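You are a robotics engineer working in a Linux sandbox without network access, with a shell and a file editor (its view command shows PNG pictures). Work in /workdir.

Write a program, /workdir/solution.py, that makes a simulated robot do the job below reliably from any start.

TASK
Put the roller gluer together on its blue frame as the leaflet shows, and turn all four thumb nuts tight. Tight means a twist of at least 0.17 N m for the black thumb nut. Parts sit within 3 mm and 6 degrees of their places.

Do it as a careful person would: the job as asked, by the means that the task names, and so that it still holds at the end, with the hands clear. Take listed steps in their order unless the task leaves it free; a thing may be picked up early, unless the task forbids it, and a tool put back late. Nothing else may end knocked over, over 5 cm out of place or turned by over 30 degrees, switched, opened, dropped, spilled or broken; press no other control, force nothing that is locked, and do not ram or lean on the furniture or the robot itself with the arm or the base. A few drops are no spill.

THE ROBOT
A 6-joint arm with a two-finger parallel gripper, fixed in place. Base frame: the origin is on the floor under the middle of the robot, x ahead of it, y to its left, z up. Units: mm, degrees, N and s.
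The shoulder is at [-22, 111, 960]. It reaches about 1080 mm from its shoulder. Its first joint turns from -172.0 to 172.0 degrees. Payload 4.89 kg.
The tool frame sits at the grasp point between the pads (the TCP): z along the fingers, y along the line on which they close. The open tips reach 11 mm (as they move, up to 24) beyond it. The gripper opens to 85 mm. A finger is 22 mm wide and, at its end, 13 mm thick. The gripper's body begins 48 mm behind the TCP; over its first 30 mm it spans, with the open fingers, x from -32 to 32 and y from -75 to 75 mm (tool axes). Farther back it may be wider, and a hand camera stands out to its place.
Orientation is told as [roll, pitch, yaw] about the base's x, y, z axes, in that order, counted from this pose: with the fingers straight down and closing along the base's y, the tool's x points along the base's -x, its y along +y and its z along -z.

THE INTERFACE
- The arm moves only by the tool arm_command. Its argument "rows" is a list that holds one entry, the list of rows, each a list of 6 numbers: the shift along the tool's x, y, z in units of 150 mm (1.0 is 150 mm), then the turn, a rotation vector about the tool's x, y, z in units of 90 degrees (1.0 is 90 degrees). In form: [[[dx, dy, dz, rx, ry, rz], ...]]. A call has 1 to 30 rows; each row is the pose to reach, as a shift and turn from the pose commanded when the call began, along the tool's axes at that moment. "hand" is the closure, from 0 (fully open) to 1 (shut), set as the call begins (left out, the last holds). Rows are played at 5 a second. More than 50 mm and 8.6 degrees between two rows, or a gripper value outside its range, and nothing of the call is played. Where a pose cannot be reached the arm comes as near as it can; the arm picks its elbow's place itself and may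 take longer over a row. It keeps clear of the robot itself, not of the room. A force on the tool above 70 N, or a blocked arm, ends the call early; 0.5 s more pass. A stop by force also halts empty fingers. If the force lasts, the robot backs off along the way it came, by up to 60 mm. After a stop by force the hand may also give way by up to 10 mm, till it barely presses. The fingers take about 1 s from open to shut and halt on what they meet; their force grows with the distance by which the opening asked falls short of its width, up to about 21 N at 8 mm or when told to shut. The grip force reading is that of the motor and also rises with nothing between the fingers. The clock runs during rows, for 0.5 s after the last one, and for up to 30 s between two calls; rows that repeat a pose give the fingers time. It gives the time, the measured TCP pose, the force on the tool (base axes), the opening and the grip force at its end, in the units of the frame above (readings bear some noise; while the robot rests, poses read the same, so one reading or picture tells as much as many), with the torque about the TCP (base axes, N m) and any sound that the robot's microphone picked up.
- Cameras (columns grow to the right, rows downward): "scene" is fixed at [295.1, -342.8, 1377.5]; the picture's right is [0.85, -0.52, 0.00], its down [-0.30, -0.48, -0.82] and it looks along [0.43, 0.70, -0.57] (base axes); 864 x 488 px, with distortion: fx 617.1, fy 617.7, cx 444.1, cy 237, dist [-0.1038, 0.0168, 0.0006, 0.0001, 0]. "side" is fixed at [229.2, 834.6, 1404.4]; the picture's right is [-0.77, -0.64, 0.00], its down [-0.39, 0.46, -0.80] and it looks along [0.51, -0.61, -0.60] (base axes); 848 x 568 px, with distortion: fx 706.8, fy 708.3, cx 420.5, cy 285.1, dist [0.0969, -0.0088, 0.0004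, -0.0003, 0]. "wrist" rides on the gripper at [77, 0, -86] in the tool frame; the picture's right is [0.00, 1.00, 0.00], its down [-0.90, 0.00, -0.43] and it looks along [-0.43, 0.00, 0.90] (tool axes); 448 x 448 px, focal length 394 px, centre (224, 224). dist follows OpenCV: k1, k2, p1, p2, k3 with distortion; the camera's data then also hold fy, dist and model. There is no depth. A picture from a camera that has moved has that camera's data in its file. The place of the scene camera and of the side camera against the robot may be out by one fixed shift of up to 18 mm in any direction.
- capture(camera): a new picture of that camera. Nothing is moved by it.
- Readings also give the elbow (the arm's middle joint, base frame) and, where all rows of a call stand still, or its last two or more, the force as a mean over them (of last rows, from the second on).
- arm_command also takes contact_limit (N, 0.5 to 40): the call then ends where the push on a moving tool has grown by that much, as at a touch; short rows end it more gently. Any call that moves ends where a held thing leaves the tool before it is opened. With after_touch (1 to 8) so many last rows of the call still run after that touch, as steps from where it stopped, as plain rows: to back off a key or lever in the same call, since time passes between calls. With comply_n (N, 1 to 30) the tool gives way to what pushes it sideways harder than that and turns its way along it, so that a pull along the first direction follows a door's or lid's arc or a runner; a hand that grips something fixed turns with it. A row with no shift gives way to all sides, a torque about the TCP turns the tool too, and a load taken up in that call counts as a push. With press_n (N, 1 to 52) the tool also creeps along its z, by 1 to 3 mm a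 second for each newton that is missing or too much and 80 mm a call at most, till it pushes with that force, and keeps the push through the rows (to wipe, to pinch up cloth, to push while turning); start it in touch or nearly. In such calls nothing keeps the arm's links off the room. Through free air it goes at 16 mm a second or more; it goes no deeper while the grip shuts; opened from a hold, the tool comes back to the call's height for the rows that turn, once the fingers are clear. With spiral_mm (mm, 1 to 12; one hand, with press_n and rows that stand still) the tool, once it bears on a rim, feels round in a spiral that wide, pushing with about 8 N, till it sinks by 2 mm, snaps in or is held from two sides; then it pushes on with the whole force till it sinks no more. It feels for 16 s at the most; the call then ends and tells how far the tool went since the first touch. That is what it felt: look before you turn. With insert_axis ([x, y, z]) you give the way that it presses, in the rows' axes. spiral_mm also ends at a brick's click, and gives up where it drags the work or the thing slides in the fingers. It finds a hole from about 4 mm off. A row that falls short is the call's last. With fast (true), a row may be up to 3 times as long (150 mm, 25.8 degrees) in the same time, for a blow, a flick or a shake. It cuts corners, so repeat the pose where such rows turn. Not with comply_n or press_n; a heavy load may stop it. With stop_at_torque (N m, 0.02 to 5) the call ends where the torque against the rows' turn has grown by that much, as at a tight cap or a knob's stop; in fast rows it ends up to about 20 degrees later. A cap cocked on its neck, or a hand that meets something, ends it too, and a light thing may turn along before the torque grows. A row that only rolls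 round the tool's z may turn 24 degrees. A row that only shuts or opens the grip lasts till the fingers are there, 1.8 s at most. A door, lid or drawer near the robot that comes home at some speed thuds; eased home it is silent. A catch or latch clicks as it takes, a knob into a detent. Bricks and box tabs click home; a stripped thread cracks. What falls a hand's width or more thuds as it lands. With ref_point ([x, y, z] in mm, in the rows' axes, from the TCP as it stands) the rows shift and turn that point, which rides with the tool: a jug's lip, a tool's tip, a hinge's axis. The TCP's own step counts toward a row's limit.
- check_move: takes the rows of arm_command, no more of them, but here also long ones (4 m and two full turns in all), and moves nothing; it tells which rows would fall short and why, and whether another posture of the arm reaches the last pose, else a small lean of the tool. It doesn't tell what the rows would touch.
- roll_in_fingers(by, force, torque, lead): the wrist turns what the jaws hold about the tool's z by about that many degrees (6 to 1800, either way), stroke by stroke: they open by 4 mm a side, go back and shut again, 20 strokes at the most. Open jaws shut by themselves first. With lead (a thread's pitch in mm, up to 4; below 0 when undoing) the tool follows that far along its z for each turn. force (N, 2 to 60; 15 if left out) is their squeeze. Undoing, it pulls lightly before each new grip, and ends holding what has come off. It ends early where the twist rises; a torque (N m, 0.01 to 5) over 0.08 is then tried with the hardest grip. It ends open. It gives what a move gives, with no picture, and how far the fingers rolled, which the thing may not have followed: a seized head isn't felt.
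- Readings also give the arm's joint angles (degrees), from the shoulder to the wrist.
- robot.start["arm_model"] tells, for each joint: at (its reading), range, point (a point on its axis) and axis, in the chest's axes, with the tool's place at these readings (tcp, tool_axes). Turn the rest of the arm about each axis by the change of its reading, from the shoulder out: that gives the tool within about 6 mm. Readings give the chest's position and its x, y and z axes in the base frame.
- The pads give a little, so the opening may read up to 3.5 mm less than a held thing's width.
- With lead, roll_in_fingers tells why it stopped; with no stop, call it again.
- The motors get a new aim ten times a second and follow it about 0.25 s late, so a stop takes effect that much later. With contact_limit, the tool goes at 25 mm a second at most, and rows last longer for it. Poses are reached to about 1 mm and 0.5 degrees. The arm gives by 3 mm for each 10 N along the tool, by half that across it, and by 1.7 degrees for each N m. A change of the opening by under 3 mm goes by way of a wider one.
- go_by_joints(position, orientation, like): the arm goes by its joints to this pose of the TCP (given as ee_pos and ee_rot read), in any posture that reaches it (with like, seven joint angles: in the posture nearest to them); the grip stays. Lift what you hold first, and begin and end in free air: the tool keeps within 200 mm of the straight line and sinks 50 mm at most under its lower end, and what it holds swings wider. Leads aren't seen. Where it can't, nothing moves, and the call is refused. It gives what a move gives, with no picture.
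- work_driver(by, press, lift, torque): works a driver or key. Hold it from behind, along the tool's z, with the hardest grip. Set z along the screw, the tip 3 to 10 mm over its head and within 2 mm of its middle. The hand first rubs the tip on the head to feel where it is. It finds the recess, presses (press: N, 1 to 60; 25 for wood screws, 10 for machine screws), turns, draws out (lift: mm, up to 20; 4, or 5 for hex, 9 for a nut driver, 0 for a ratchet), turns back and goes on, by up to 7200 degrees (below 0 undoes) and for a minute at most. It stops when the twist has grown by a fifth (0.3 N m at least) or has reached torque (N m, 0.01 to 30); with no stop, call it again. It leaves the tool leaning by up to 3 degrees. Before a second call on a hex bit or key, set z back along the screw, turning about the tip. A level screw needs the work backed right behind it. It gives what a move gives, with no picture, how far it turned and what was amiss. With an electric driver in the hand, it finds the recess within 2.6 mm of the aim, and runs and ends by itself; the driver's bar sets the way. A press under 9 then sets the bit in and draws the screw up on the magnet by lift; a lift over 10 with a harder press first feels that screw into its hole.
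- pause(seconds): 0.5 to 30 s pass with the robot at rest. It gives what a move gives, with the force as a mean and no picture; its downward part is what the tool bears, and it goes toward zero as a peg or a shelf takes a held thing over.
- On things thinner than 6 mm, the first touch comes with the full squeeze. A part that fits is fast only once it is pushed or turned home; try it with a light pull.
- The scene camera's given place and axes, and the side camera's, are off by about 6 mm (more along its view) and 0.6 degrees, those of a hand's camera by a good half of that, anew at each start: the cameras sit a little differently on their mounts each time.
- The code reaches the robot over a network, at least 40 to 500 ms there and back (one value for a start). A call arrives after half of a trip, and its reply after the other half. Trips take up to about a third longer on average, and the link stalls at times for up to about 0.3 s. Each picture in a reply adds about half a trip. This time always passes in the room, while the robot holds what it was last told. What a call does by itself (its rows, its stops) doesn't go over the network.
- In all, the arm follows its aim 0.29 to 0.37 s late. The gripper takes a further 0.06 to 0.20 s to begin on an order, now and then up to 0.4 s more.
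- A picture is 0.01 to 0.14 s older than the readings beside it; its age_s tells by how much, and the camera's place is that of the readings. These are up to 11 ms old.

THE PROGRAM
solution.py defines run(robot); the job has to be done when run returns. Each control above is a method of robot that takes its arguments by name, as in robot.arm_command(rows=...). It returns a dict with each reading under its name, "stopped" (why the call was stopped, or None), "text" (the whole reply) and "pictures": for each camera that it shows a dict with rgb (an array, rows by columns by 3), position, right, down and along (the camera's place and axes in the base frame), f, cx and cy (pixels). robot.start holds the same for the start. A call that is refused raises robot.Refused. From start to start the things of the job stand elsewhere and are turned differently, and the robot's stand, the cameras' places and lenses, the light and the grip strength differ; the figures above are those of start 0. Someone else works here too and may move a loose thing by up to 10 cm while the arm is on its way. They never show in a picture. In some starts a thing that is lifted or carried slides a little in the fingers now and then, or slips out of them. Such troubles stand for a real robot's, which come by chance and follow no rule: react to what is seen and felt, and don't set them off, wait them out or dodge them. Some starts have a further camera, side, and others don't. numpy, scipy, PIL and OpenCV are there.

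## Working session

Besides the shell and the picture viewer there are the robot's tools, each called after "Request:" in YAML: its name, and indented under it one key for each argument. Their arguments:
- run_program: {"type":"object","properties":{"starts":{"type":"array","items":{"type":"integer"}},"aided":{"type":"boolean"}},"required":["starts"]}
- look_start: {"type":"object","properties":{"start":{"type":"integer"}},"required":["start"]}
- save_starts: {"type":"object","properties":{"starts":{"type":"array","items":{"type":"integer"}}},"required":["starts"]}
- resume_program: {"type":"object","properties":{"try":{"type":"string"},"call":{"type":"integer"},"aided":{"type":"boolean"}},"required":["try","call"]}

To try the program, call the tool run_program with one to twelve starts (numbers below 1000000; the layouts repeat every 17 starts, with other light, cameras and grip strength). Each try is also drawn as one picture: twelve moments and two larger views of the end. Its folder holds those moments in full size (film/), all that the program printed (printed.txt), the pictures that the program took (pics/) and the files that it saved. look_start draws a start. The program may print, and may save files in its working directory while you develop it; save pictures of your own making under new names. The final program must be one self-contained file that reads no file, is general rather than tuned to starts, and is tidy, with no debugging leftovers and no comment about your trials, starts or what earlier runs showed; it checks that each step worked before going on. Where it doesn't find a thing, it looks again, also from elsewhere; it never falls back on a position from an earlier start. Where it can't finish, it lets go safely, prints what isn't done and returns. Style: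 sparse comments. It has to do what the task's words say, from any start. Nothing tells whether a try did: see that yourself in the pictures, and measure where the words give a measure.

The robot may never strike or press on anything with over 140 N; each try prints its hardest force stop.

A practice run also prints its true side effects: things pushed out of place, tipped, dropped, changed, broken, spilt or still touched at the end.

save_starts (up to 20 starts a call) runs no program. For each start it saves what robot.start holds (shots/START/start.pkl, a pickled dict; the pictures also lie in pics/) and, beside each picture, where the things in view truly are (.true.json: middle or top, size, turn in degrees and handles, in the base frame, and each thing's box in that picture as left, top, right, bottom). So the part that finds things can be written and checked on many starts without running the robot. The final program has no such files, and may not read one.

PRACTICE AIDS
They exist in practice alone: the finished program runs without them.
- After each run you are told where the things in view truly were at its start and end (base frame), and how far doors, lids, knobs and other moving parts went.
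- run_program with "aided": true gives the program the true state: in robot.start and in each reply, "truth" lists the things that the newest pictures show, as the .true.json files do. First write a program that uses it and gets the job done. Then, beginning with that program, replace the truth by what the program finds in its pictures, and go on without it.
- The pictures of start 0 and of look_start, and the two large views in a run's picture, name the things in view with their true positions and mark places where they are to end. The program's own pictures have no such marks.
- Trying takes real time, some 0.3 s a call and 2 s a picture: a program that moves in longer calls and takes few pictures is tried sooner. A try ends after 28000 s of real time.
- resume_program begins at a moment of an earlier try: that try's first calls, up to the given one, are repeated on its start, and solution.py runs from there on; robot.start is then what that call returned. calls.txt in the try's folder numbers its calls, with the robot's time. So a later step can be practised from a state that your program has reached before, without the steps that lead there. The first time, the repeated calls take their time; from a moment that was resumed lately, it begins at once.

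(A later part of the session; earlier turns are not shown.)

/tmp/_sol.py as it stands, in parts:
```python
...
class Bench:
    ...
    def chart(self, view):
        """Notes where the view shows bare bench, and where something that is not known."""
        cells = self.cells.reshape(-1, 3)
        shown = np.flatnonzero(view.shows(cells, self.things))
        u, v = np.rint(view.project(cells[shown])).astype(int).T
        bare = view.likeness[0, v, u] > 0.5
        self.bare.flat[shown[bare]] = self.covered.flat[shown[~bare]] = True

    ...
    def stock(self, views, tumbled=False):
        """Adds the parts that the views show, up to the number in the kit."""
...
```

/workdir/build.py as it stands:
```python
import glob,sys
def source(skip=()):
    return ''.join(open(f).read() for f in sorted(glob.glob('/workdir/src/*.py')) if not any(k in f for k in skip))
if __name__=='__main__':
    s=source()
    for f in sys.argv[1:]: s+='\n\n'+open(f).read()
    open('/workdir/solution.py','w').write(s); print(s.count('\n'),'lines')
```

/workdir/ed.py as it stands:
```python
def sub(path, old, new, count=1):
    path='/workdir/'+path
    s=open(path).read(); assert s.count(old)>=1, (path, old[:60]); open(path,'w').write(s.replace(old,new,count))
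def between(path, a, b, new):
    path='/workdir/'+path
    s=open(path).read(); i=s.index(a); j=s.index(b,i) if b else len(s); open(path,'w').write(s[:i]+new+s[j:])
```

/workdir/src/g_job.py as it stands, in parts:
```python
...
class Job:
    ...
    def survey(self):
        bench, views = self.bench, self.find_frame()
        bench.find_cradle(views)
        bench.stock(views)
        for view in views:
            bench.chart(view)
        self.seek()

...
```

```bash
cd /workdir && cat src/e_world.py hook.py sv2.py lg.sh
```

```text
# ---------------------------------------------------------------- the bench, in the frame's axes

ON_BENCH = leeway((3, 3, 0), (0, 0, 5))
MAP_CORNER, MAP_SIZE, COARSE = np.array([-520, -340]), np.array([1000, 840]), 4


def lookup(grid, p):
    i = np.clip(np.rint(p[..., :2] - MAP_CORNER).astype(int), 0, MAP_SIZE - 1)
    return grid[i[..., 0], i[..., 1]]


def grown(grid, by):
    return cv2.dilate(grid, cv2.getStructuringElement(cv2.MORPH_ELLIPSE, (2 * by + 1, 2 * by + 1)))


def levelled(kind, T):
    """The same pose of a round part, spun on its axis so that its y is level."""
    if kind.spin is None or abs(T[2, :3] @ kind.spin) > 0.999:
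        return T
    axis = T[:3, :3] @ kind.spin
    y = unit(np.cross(Z, axis))
    return pose(T[:3, 3], np.column_stack([axis, y, np.cross(axis, y)] if kind.spin is X else [np.cross(y, axis), y, axis]))


def rested(kind, T):
    """The pose made level if the part lies nearly flat on the bench."""
    if kind.spin is not X:
        up = np.eye(3)[np.abs(T[2, :3]).argmax()] * np.sign(T[2, :3])
        flat_pose = kind.resting(turn(unit(cross(T[:3, :3] @ up, Z)), angle(T[:3, :3] @ up, Z)) @ T[:3, :3], *T[:2, 3])
        if gap(T, flat_pose)[0] < 3 and gap(T, flat_pose)[1] < 8:
            T = flat_pose
    return levelled(kind, T)


def apart(a, b):
    return b.shape.distance(apply(inv(b.T) @ a.T, a.shape.skin)).min()


def possible(thing, others):
    """Whether a thing could lie there: borne by something, and sunk into nothing."""
    near = [other for other in others if norm((other.T - thing.T)[:3, 3]) < other.shape.radius + thing.shape.radius + 5]
    return -3.5 < min([apply(thing.T, thing.shape.skin)[:, 2].min()] + [apart(thing, other) for other in near]) < 4


class Sighting:
    """A pose of a part fitted to views, and how well it fits."""

    def __init__(self, kind, T, views, spread, others, reaches=(4, 3, 2, 1.5)):
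        views = [view for view in views if view.shows(apply(T, kind.shape.skin[::7]), others).mean() > 0.15]
        self.T, self.colour, self.edges, self.evidence, self.share, self.ground = T, 0, 0, -1e9, 0, 0
        if not views:
            return
        T, found, count = refine(kind.shape, T, views, spread, others, reaches)
        self.T, self.edges, self.evidence = T, found / max(count, 20), found - 1.8 * (count - found)
        stencils = [Stencil(view, kind.shape, T, others) for view in views]
        self.colour, self.share = colour_score(stencils, T[None])[0], max(s.share for s in stencils)
        self.ground = np.concatenate([s.ground(T, others) for s in stencils] + [[0]]).mean()

    @property
    def merit(self):
        return self.colour + self.edges + min(self.ground, 0.6) / 2

    @property
    def sound(self):
        return self.colour > 0.35 and self.edges > 0.55 and self.merit > 1.5 or self.colour > 0.1 and self.edges > 0.88


class Bench:
    def __init__(self):
        self.things, self.lost = [Thing(FRAME, np.eye(4))], []
        axes = [np.arange(a, a + n, COARSE) for a, n in zip(MAP_CORNER, MAP_SIZE)]
        self.cells = np.stack(np.meshgrid(*axes, [0], indexing="ij"), -1)[:, :, 0].astype(float)
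        self.bare, self.covered = np.zeros((2, *self.cells.shape[:2]), bool)

    def others(self, *things):
        return [thing for thing in self.things if thing not in things]

    def loose(self, kind=None):
        return [thing for thing in self.things if thing.kind and not thing.fitted and kind in (None, thing.kind)]

    def missing(self):
        return [kind for kind in KINDS for _ in range(kind.count - sum(thing.kind is kind for thing in self.things))]

    def lose(self, thing):
        self.things.remove(thing)
        self.lost.append(thing.T[:3, 3])

    def pinned(self, thing):
        """Whether another loose part lies over this one."""
        above = cv2.erode(self.heights([other for other in self.loose() if other is not thing], False), np.ones((3, 3)))
        p = apply(thing.T, thing.shape.skin)
        return (lookup(above, p) - p[:, 2]).max() > 8

    def chart(self, view):
        """Notes where the view shows bare bench, and where something that is not known."""
        cells = self.cells.reshape(-1, 3)
        shown = np.flatnonzero(view.shows(cells, self.things))
        u, v = np.rint(view.project(cells[shown])).astype(int).T
        bare = view.likeness[0, v, u] > 0.5
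        self.bare.flat[shown[bare]] = self.covered.flat[shown[~bare]] = True

    def unknown(self):
        """Coarse heights for what is not modelled: low clutter anywhere, and the leaflets that lean back behind the work."""
        clutter = cv2.morphologyEx((self.covered & ~self.bare).astype(np.uint8), cv2.MORPH_OPEN, np.ones((3, 3)))
        behind = self.cells[..., 1]
        bare = cv2.morphologyEx(self.bare.astype(np.uint8), cv2.MORPH_OPEN, np.ones((3, 3))) > 0
        foot = ndimage.grey_closing(np.where(bare, behind, -1e3).max(1), 21)
        known = (foot > 200) & ((behind > foot[:, None]) & (clutter > 0)).any(1)
        usual = np.median(foot[known]) if known.any() else 1e3
        foot = np.where(known, foot, np.maximum(foot, usual))
        return np.maximum(18 * clutter, np.clip(1.8 * (behind - foot[:, None]), 0, 290)).astype(np.float32)

    def heights(self, things, unknown=True):
        grid = np.repeat(np.repeat(self.unknown(), COARSE, 0), COARSE, 1) if unknown else np.zeros(MAP_SIZE, np.float32)
        for thing in things:
            lo, patch = thing.relief()
            i, j = lo - MAP_CORNER
            if min(i, j) >= 0:
                window = grid[i:i + patch.shape[0], j:j + patch.shape[1]]
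                np.maximum(window, patch[:window.shape[0], :window.shape[1]], out=window)
        return grid

    def guesses(self, kind, place, view, others, tumbled):
        poses = []
        for rest in kind.rests if tumbled else kind.rests[:1]:
            upright = abs(rest[2, 2]) > 0.9
            for yaw in range(0, 360 if kind is GLUE_ROLLER or not upright else 1 if kind.spin is Z else 180, 15):
                T = kind.resting(turn(Z, yaw) @ rest, 0, 0)
                poses.append(pose(view.at_height(view.project(place), T[2, 3]), T[:3, :3]))
        return scan(kind.shape, view, poses, 0.6 * kind.radius, others)

    def identify(self, kind, guesses, views, others, tumbled):
        """The best fit that can be had from these guesses."""
        shape, (top, T) = kind.shape, guesses[0]
        views = sorted(views, key=lambda v: norm(v.eye - T[:3, 3]) / (0.01 + v.shows(apply(T, shape.skin[::7]), others).mean() ** 2))[:3]
        found = []
        for score, T in guesses[:10 if tumbled else 4]:
            if score < 0.6 * top or found and max(s.merit for s in found) > 1.95 and not tumbled:
                break
            found.append(Sighting(kind, search(shape, T, views, ON_BENCH, others, 1)[0], views, ON_BENCH, others))
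            if tumbled or kind.spin is X:
                ray = np.r_[unit(views[0].eye - T[:3, 3]) * 12, 0, 0, 0]
                spread = np.column_stack([leeway(3, (0, 10, 6) if kind.spin is X else 12, T[:3, :3]), ray])
                T = search(shape, nudged(T, ray), views, spread, others, 4)[0]
                found.append(Sighting(kind, T, views, spread / 2, others))
        best = max(found, key=lambda s: s.merit)
        flips = [turn(axis, 180) for axis in ((X, Y, Z) if tumbled else (Z,) if kind is FEED else ())]
        rivals = [Sighting(kind, best.T @ pose(R=R), views, leeway((2, 2, 1), 1), others)
                  for R in flips if not any(np.allclose(R, S) for S in kind.same)]
        return max([best] + [s for s in rivals if s.colour > best.colour - 0.1], key=lambda s: s.evidence)

    def find(self, kind, views, tumbled=False, but=None):
        """Yields sightings of parts of this kind that are not yet known, the likeliest first."""
        def new(p, view):
            alike = [t for t in self.others(but)[1:] if any(s.paint == kind.paint for s in t.shape.solids)]
            return view.shows(p + [(0, 0, 0), (5, 0, 0), (-5, 0, 0), (0, 5, 0), (0, -5, 0)], alike).mean() > 0.5

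        height, leads = kind.resting(np.eye(3), 0, 0)[2, 3], []
        spots = sorted(((*spot, view) for view in views for spot in blobs(view, kind.paint, kind.radius, height)), key=lambda s: -s[0])
        for contrast, p, view in spots:
            if len(leads) < 12 and contrast > 0.25 * spots[0][0] and sum(norm(p - q) < 20 for _, q, _ in leads) < 2 and new(p, view):
                leads.append((self.guesses(kind, p, view, self.others(but), tumbled), p, view))
        for guesses, p, view in sorted(leads, key=lambda lead: -lead[0][0][0])[:2 * kind.count + 3]:
            if guesses[0][0] > 0.2 and new(p, view):
                seen = self.identify(kind, guesses, views, self.others(but), tumbled)
                if seen.sound and possible(Thing(kind.shape, seen.T), self.others(but)):
                    yield seen

    def find_cradle(self, views):
        guesses = [scan(CRADLE, view, [flat(p[0], p[1], 0, yaw) for yaw in range(0, 180, 15)], 24, self.things)[0]
                   for view in views for contrast, p in blobs(view, "wood", 60, 20) if contrast > 0.15 and norm(p) < 320]
        if guesses:
            T, score = search(CRADLE, max(guesses, key=lambda guess: guess[0])[1], views, leeway((8, 8, 0), (0, 0, 5)), self.things)
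            if score > 0.3:
                self.things.append(Thing(CRADLE, refine(CRADLE, T, views, ON_BENCH, self.things)[0]))

    def stock(self, views, tumbled=False):
        """Adds the parts that the views show, up to the number in the kit."""
        for kind in KINDS:
            missing, found = self.missing().count(kind), []
            for seen in self.find(kind, views, tumbled) if missing else ():
                found.append((seen.merit, Thing(kind.shape, rested(kind, seen.T), kind)))
                self.things.append(found[-1][1])
                if sum(merit > 1.9 for merit, _ in found) >= missing:
                    break
            for _, thing in sorted(found, key=lambda item: -item[0])[missing:]:
                self.things.remove(thing)

    def follow(self, thing, views, free=False):
        """Fits a known part anew to these views; False if they do not show it there."""
        kind, others = thing.kind, self.others(thing)
        free = free or kind.spin is X or abs(apply(thing.T, thing.shape.skin)[:, 2].min()) > 0.01
        spread = leeway(2, 2) if free else ON_BENCH
        seen = Sighting(kind, thing.T, views, spread, others)
        if not seen.sound or seen.merit < 1.8:
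            rival = Sighting(kind, search(thing.shape, thing.T, views, 2 * spread, others)[0], views, spread, others)
            seen = max(seen, rival, key=lambda s: s.merit)
        if seen.sound:
            thing.T = rested(kind, seen.T)
        return seen.sound
# development hook: logging, overlays, state for resume
import pickle, os, time
from PIL import Image
np.set_printoptions(suppress=True, precision=2, linewidth=200)
RESUME = None
LOG = open('log.txt', 'w')
TRUTH = [None]; CALLS = [0]; T0 = time.time(); NV = [0]
def log(*a):
    print(f'[{CALLS[0]} {time.time()-T0:.0f}s]', *a, file=LOG, flush=True)
class Spy:
    def __init__(s, r): s._r = r; s.start = r.start; s.Refused = r.Refused
    def __getattr__(s, k):
        f = getattr(s._r, k)
        def g(**kw):
            CALLS[0] += 1
            r = f(**kw)
            if r.get('truth'): TRUTH[0] = r['truth']
            if k not in ('capture', 'pause') and (r.get('stopped') and 'as was asked' not in r['stopped'] or k != 'arm_command' or 'spiral_mm' in kw or 'reach' in r['text'] or 'sound' in r['text'].lower() or 'heard' in r['text'].lower()):
                log('  ', k, {a: b for a, b in kw.items() if a != 'rows'}, '->', ' | '.join(l for l in r['text'].split('\n') if not l.startswith(('clock','ee_','joint','elbow','chest','contact_f','ft_','grip_w','grasp_f')))[:500])
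            return r
        return g
def brief(v):
    if isinstance(v, Thing): return f'<{v.kind.name} {v.T[:3,3].round(1)}>'
    if isinstance(v, Step): return f'<step {v.kind.name} {v.goal[:3,3]}>'
    if isinstance(v, Plan): return f'<plan c{v.cost:.0f} w{v.width:.0f}/{v.opening:.0f} G{v.G[:3,3].round(0)} t{tilt(v.G):.0f}>'
    if isinstance(v, Seat): return f'<seat c{v.cost:.0f} up{v.above:.1f}>'
    if isinstance(v, (bool, np.bool_, int, float, str)) or v is None: return str(v)
    return '.'
def trace(cls, name):
    f = getattr(cls, name)
    def g(self, *a, **k):
        log(name, *map(brief, a))
        try: r = f(self, *a, **k)
        except Exception as e:
            log('  !!', name, type(e).__name__, e); raise
        if r is not None: log('  =', name, brief(r))
        return r
    setattr(cls, name, g)
for n in 'take lay_down set_aside uncover insert lower recover start_thread tighten seek withdraw'.split():
    if hasattr(Job, n): trace(Job, n)
trace(Bench, 'lose')
_look = Arm.look
def look(self):
    v = _look(self); NV[0] += 1; v.n = NV[0]; v.call = CALLS[0]
    return v
Arm.look = look
def overlay(view, shape, T, name):
    K = 2; im = cv2.resize(np.clip(view.rgb, 0, 255).astype('u1'), None, fx=K, fy=K, interpolation=cv2.INTER_CUBIC)
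    p = apply(T, shape.seen_edges(apply(inv(T), view.eye))[0]); p = p[view.shows(p)]
    for u in (view.project(p) + .5) * K - .5: cv2.circle(im, (int(round(u[0])), int(round(u[1]))), 0, (255, 0, 255), -1)
    Image.fromarray(im).save(name, quality=92)
LAST = []
_S = Sighting.__init__
def S(self, *a, **k):
    _S(self, *a, **k); LAST.append(self)
Sighting.__init__ = S
def q(): return ' '.join(f'({s.colour:.2f} {s.edges:.2f} {s.ground:.2f} sh{s.share:.1f})' for s in LAST)
def dump(job): return dict(things=[(t.kind and t.kind.name, t.T, t.fitted) for t in job.bench.things], held=job.held and job.bench.things.index(job.held), hold=job.hold)
JOB = [None]
def keep(view, what, **k):
    pickle.dump(dict(rgb=view.rgb.astype('f2'), tool=view.tool, mount=view.mount, width=JOB[0].arm.width, what=what, truth=TRUTH[0], **dump(JOB[0]), **k), open(f'v{view.n:03d}_{what}.pkl', 'wb'))
_vo = Job.view_of
def view_of(self, *a, **k):
    v = _vo(self, *a, **k); keep(v, 'seek'); log('   view', v.n, np.array(a[0]).round(), 'missing', [k.name for k in self.bench.missing()]); return v
Job.view_of = view_of
_stock = Bench.stock
def stock(self, views, tumbled=False):
    old = list(self.things); _stock(self, views, tumbled); new = [t for t in self.things if t not in old]
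    if len(old) > 2 and new: log('   found', tumbled, *[brief(t) + f' up{t.T[2,:3].round(2)}' for t in new])
Bench.stock = stock
_accept = Job.accept
def accept(self, step, thing):
    T = thing.T; r = _accept(self, step, thing)
    if r or gap(T, step.goal)[0] < 30: log('ACCEPT' if r else 'REJECT', len(self.done), step.kind.name, (T - step.goal)[:3, 3])
    return r
Job.accept = accept
_follow = Bench.follow
def follow(self, thing, views, *a, **k):
    LAST.clear(); T = thing.T
    if len(views) == 1: keep(views[0], 'follow', index=self.things.index(thing))
    r = _follow(self, thing, views, *a, **k)
    log('   follow', [v.n for v in views], thing.kind.name, r, q(), 'd', (thing.T - T)[:3, 3], rotvec(thing.T[:3, :3] @ T[:3, :3].T).round(1))
    overlay(views[-1], thing.shape, thing.T, f'o{views[-1].n:03d}.jpg')
    return r
Bench.follow = follow
_held = Job.sight_held
def held(self, view):
    LAST.clear(); H = self.hold; keep(view, 'held'); r = _held(self, view)
    F, a, b = refine(FRAME, np.eye(4), [view], leeway((1, 1, .1), .05), self.bench.things[1:])
    log('   held', view.n, r, q(), 'd', (self.hold - H)[:3, 3], rotvec(self.hold[:3, :3] @ H[:3, :3].T).round(1), 'w', self.arm.width, 'frame', F[:3, 3], a, b)
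    overlay(view, self.held.shape, view.tool @ self.hold, f'o{view.n:03d}.jpg')
    return r
Job.sight_held = held
_play = Arm.play
def play(self, poses, **k):
    r = _play(self, poses, **k); T = poses[-1]
    if 'contact_limit' in k or 'press_n' in k or not r: log('      play', r, 'to', T[:3, 3], 'err', (self.tool - T)[:3, 3], f'{gap(self.tool, T)[1]:.2f} f', self.force.round(1))
    return r
Arm.play = play
PROBE = False
_lower = Job.lower
def lower(self, step, place, above):
    r = _lower(self, step, place, above); arm = self.arm
    log('      at', (arm.tool @ self.hold - place)[:3, 3], 'shift', (place - step.goal)[:3, 3])
    if r and PROBE and step.kind is not NUT:
        A = arm.tool; B = raised(A, 2); out = []
        for d in ((1.5, 0, 0), (-1.5, 0, 0), (0, 1.5, 0), (0, -1.5, 0)):
            arm.play([raised(B, 1.5), shifted(B, d), shifted(B, d)]); arm.note(self.robot.pause(seconds=.5))
            out.append(f'{(arm.tool @ self.hold - place)[:2, 3]} f{arm.force[:2].round(1)}')
        log('      probe', *out); arm.play([raised(B, 2), A, A], contact_limit=5)
    return r
Job.lower = lower
def save_state(job):
    a = job.arm
    pickle.dump(dict(dump(job), bare=job.bench.bare, covered=job.bench.covered, lost=job.bench.lost, done=len(job.done), grip_width=job.grip_width,
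                     arm=(a.origin, a.mount, a.offsets, a.shoulder), nv=NV[0]), open(f'state{CALLS[0]:04d}.pkl', 'wb'))
def load_state(job, path):
    d = pickle.load(open(path, 'rb')); K = {k.name: k for k in KINDS}; b, a = job.bench, job.arm
    for n, T, fitted in d['things'][1:]:
        b.things.append(Thing(K[n].shape if n else CRADLE, T, K.get(n))); b.things[-1].fitted = fitted
    b.bare, b.covered, b.lost, job.done, job.grip_width, job.hold = d['bare'], d['covered'], d['lost'], STEPS[:d['done']], d['grip_width'], d['hold']
    job.held = b.things[d['held']] if d['held'] else None
    a.origin, a.mount, a.offsets, a.shoulder = d['arm']; NV[0] = d['nv']; CALLS[0] = int(path[-8:-4])
for n in ('fetch', 'insert'):
    def wrap(f):
        def g(self, *a):
            save_state(self); return f(self, *a)
        return g
    setattr(Job, n, wrap(getattr(Job, n)))
_survey = Job.survey
def survey(self):
    JOB[0] = self
    if RESUME:
        load_state(self, RESUME); self.arm.note(self.robot.pause(seconds=.5)); self.arm.look(); return
    _survey(self); pickle.dump(self.robot.start.get('truth'), open('truth0.pkl', 'wb')); log('survey', len(self.bench.things), 'missing', [k.name for k in self.bench.missing()], 'mount', self.arm.mount[:3, 3], 'origin', inv(self.arm.origin)[:3, 3])
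Job.survey = survey
_run = run
def run(robot):
    r = Spy(robot)
    if RESUME: r.start = dict(pickle.load(open('/workdir/shots/0/start.pkl', 'rb')), **robot.start)
    try: _run(r)
    except Exception:
        import traceback; log(traceback.format_exc()); raise
    log('END done', len(JOB[0].done)); print('done', len(JOB[0].done), 'calls', CALLS[0], f'{time.time()-T0:.0f}s')
# survey sets (raw pictures) from runs; frame pose + mount cached
from dev import *
from PIL import Image
import os
def raw(run):
    fs=sorted(glob.glob(f'runs/{run}/pics/*_wrist.json'))[1:]; out=[]
    for f in fs:
        j=json.load(open(f)); j['rgb']=np.array(Image.open(f[:-5]+'.png').convert('RGB')); out.append(j)
    return out
def pics(name):
    if isinstance(name,int): return [dict(p,w=w) for n,p,T,w in ld.shots(name)]
    return raw(name)[:10]
def setup(name):
    P=pics(name); c=f'cache/{name}.pkl'; mount=GIVEN_MOUNT.copy(); V=[View(p,flat(0,0,-BENCH),mount,p.get('w',85)) for p in P]
    if os.path.exists(c): F,m=pickle.load(open(c,'rb')); mount[:]=m
    else:
        p=max(blobs(V[0],'blue',75,30),key=lambda b:b[0])[1]
        g=scan(FRAME,V[0],[flat(p[0],p[1],0,a)@flat(0,25,0) for a in range(0,360,15)],24)
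        F,sc=search(FRAME,g[0][1],V[:5],leeway((5,5,3),(0,0,4)))
        F,su=calibrate(mount,F,V[:5],(8,6,4,3,2)); F,su=calibrate(mount,F,V,(4,3,2,2,1.5,1.5)); pickle.dump((F,mount),open(c,'wb'))
    for v in V: v.tool=inv(F)@v.tool
    return V,flat(0,0,BENCH)@F
def layout(name): return name%17 if isinstance(name,int) else int(name.split('start')[1])%17
def sets(): return list(range(17))+[os.path.basename(d) for d in sorted(glob.glob('runs/*')) if os.path.exists(d+'/log.txt') and int(os.path.basename(d)[:3])>=19 and os.path.exists(d+'/truth0.pkl')]
if __name__=='__main__':
    import sys
    for name in eval(sys.argv[1]):
        V,F=setup(name); t=time.time(); B=Bench(); B.find_cradle(V); B.stock(V); t=time.time()-t; msg=[]
        for tr in ld.truth(layout(name)):
            k=KN[tr['name']]; c=apply(inv(F),tr['centre']); cand=B.loose(k)
            if not cand: msg.append('MISSING '+k.name); continue
            th=min(cand,key=lambda x:norm(x.T[:3,3]-c)); e=norm(apply(th.T,(13.5*(k is GLUE_ROLLER),0,0))-c); per=360 if k in(GLUE_ROLLER,FEED) else 180
            ya=0 if k.spin is Z else (yaw_of((F@th.T)[:,0])-tr['yaw']+per/2)%per-per/2
            if e>2.7 or abs(ya)>3: msg.append(f'{k.name} off {e:.1f} yaw {ya:.0f}')
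        S=[Sighting(th.kind,th.T,V,ON_BENCH,B.others(th),(1.5,)) for th in B.loose()]
        if len(B.things)==20 and not msg: pickle.dump([(th.kind and th.kind.name,th.T) for th in B.things],open(f'cache/things{layout(name)}.pkl','wb'))
        print(name,len(B.things),msg,[(th.kind.name.split()[-2],np.round([x.colour,x.edges,x.ground],2).tolist()) for x,th in sorted(zip(S,B.loose()),key=lambda a:a[0].merit)[:1]],round(t),flush=True)
#!/bin/bash
# lg.sh run from to : condensed log between call numbers
awk -v a=${2:-0} -v b=${3:-99999} '{n=substr($1,2)+0; if(n>=a&&n<=b) print}' /workdir/runs/$1/log.txt | sed -E 's/<step [^>]*> ?//; s/ +/ /g; s/\[ /[/g; s/ \]/]/g; s/-0\. /0 /g; s/(brass|white|red|orange|green|silver|yellow|cream|purple|black) //g; s/mean force: [^|]*\|//' | grep -v -E '^\[[0-9]+ [0-9]+s\] (= take True|= lower True|insert $|= tighten|= insert)' | cut -c1-${4:-200}
```

```bash
cd /workdir && python - <<'E'
from ed import *
sub('src/g_job.py','''        bench.stock(views)
        for view in views:
            bench.chart(view)''','''        bench.stock(views)
        bench.stock(views)
        for view in views:
            bench.chart(view)''')
sub('sv2.py','B.stock(V); t=','B.stock(V); B.stock(V); t=')
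E
python build.py && export OMP_NUM_THREADS=1 && (python sv2.py 'sets()[0::2]' > /tmp/s0.txt 2>&1 & python sv2.py 'sets()[1::2]' > /tmp/s1.txt 2>&1; wait; cat /tmp/s0.txt /tmp/s1.txt)
```

```text
1578 lines
0 20 [] [('glue', [0.69, 0.88, 0.74])] 17
2 20 [] [('bridge', [0.79, 0.83, 0.89])] 13
4 20 [] [('lower', [0.65, 1.0, 0.79])] 15
6 19 ['MISSING purple guide bar'] [('glue', [0.63, 0.94, 0.73])] 18
8 20 ['cream feed plate off 3.5 yaw 0'] [('feed', [0.82, 0.75, 0.92])] 26
10 20 [] [('feed', [0.68, 0.88, 0.84])] 16
12 20 [] [('feed', [0.64, 0.89, 0.83])] 18
14 20 [] [('feed', [0.83, 0.83, 0.93])] 12
16 20 [] [('press', [0.76, 0.87, 0.93])] 15
019_start20 20 [] [('glue', [0.67, 0.94, 0.93])] 14
019_start29 20 [] [('lower', [0.57, 0.89, 0.73])] 25
1 20 [] [('glue', [0.66, 0.87, 0.9])] 16
3 20 [] [('glue', [0.66, 0.85, 0.8])] 14
5 20 [] [('feed', [0.58, 0.63, 0.73])] 20
7 20 [] [('feed', [0.69, 0.85, 0.88])] 16
9 20 [] [('feed', [0.68, 0.83, 0.86])] 23
11 20 [] [('feed', [0.74, 0.86, 0.89])] 14
13 20 [] [('feed', [0.65, 0.82, 0.85])] 19
15 20 [] [('feed', [0.67, 0.89, 0.85])] 16
019_start19 20 [] [('glue', [0.68, 0.9, 0.93])] 21
019_start24 20 [] [('feed', [0.68, 0.88, 0.83])] 18
```

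```bash
cd /workdir && ls runs | tail -8; for r in runs/01[5-9]*; do echo $r; grep -n -B3 -A2 "left the tool" $r/log.txt 2>/dev/null | cut -c1-220; done
```

```text
017_start1
018_start11
018_start3
019_start19
019_start20
019_start24
019_start29
020_start29
runs/015_start1
runs/016_start1
runs/017_start1
runs/018_start11
runs/018_start3
runs/019_start19
39-[73 626s] insert <step orange glue pan [ 0.  0. 23.]>
40-[76 636s]    held 28 True (0.71 0.72 0.88 sh0.8) (0.87 0.49 0.93 sh0.8) (0.73 0.69 0.88 sh0.8) (0.85 0.66 0.96 sh0.8) d [-0.5   0.69 -0.  ] [-0. -0.  0.] w 69.9 frame [-0.47 -0.03  0.04] 370 570
41-[76 636s] lay_down
42:[78 663s]    arm_command {} -> stopped in row 20: the held thing left the tool; the commanded pose is now the measured one
43-[78 663s]       play False to [-420.83   31.48   44.21] err [-0.62  1.8  -0.87] 0.12 f [ 0.9  0.3 -0.2]
44-[78 663s]   !! lay_down Upset 
runs/019_start20
runs/019_start24
runs/019_start29
58-[82 333s]   !! insert Upset 
59-[82 333s] recover
60-[83 334s] lose <brass lower bearing [-98.  -79.3  84.5]>
61:[84 335s]    arm_command {} -> hardest press of base, trunk or arm so far: 38 N | stopped in row 1: the held thing left the tool; the commanded pose is now the measured one
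62-[84 335s]       play False to [-96.61 -79.77 131.06] err [ -0.   -0.1 -25.1] 0.00 f [-0.6 -0.3  0.1]
63-[84 335s] seek
--
234-[347 1110s]   !! insert Upset 
235-[347 1110s] recover
236-[348 1111s] lose <white middle bearing [ -74.5 -100.2   73.6]>
237:[349 1111s]    arm_command {} -> hardest press of base, trunk or arm so far: 38 N | stopped in row 1: the held thing left the tool; the commanded pose is now the measured one
238-[349 1111s]       play False to [-75.06 -98.7  131.01] err [  0.   0. -25.] 0.00 f [-0.6  0.2  0. ]
239-[349 1111s] seek
```

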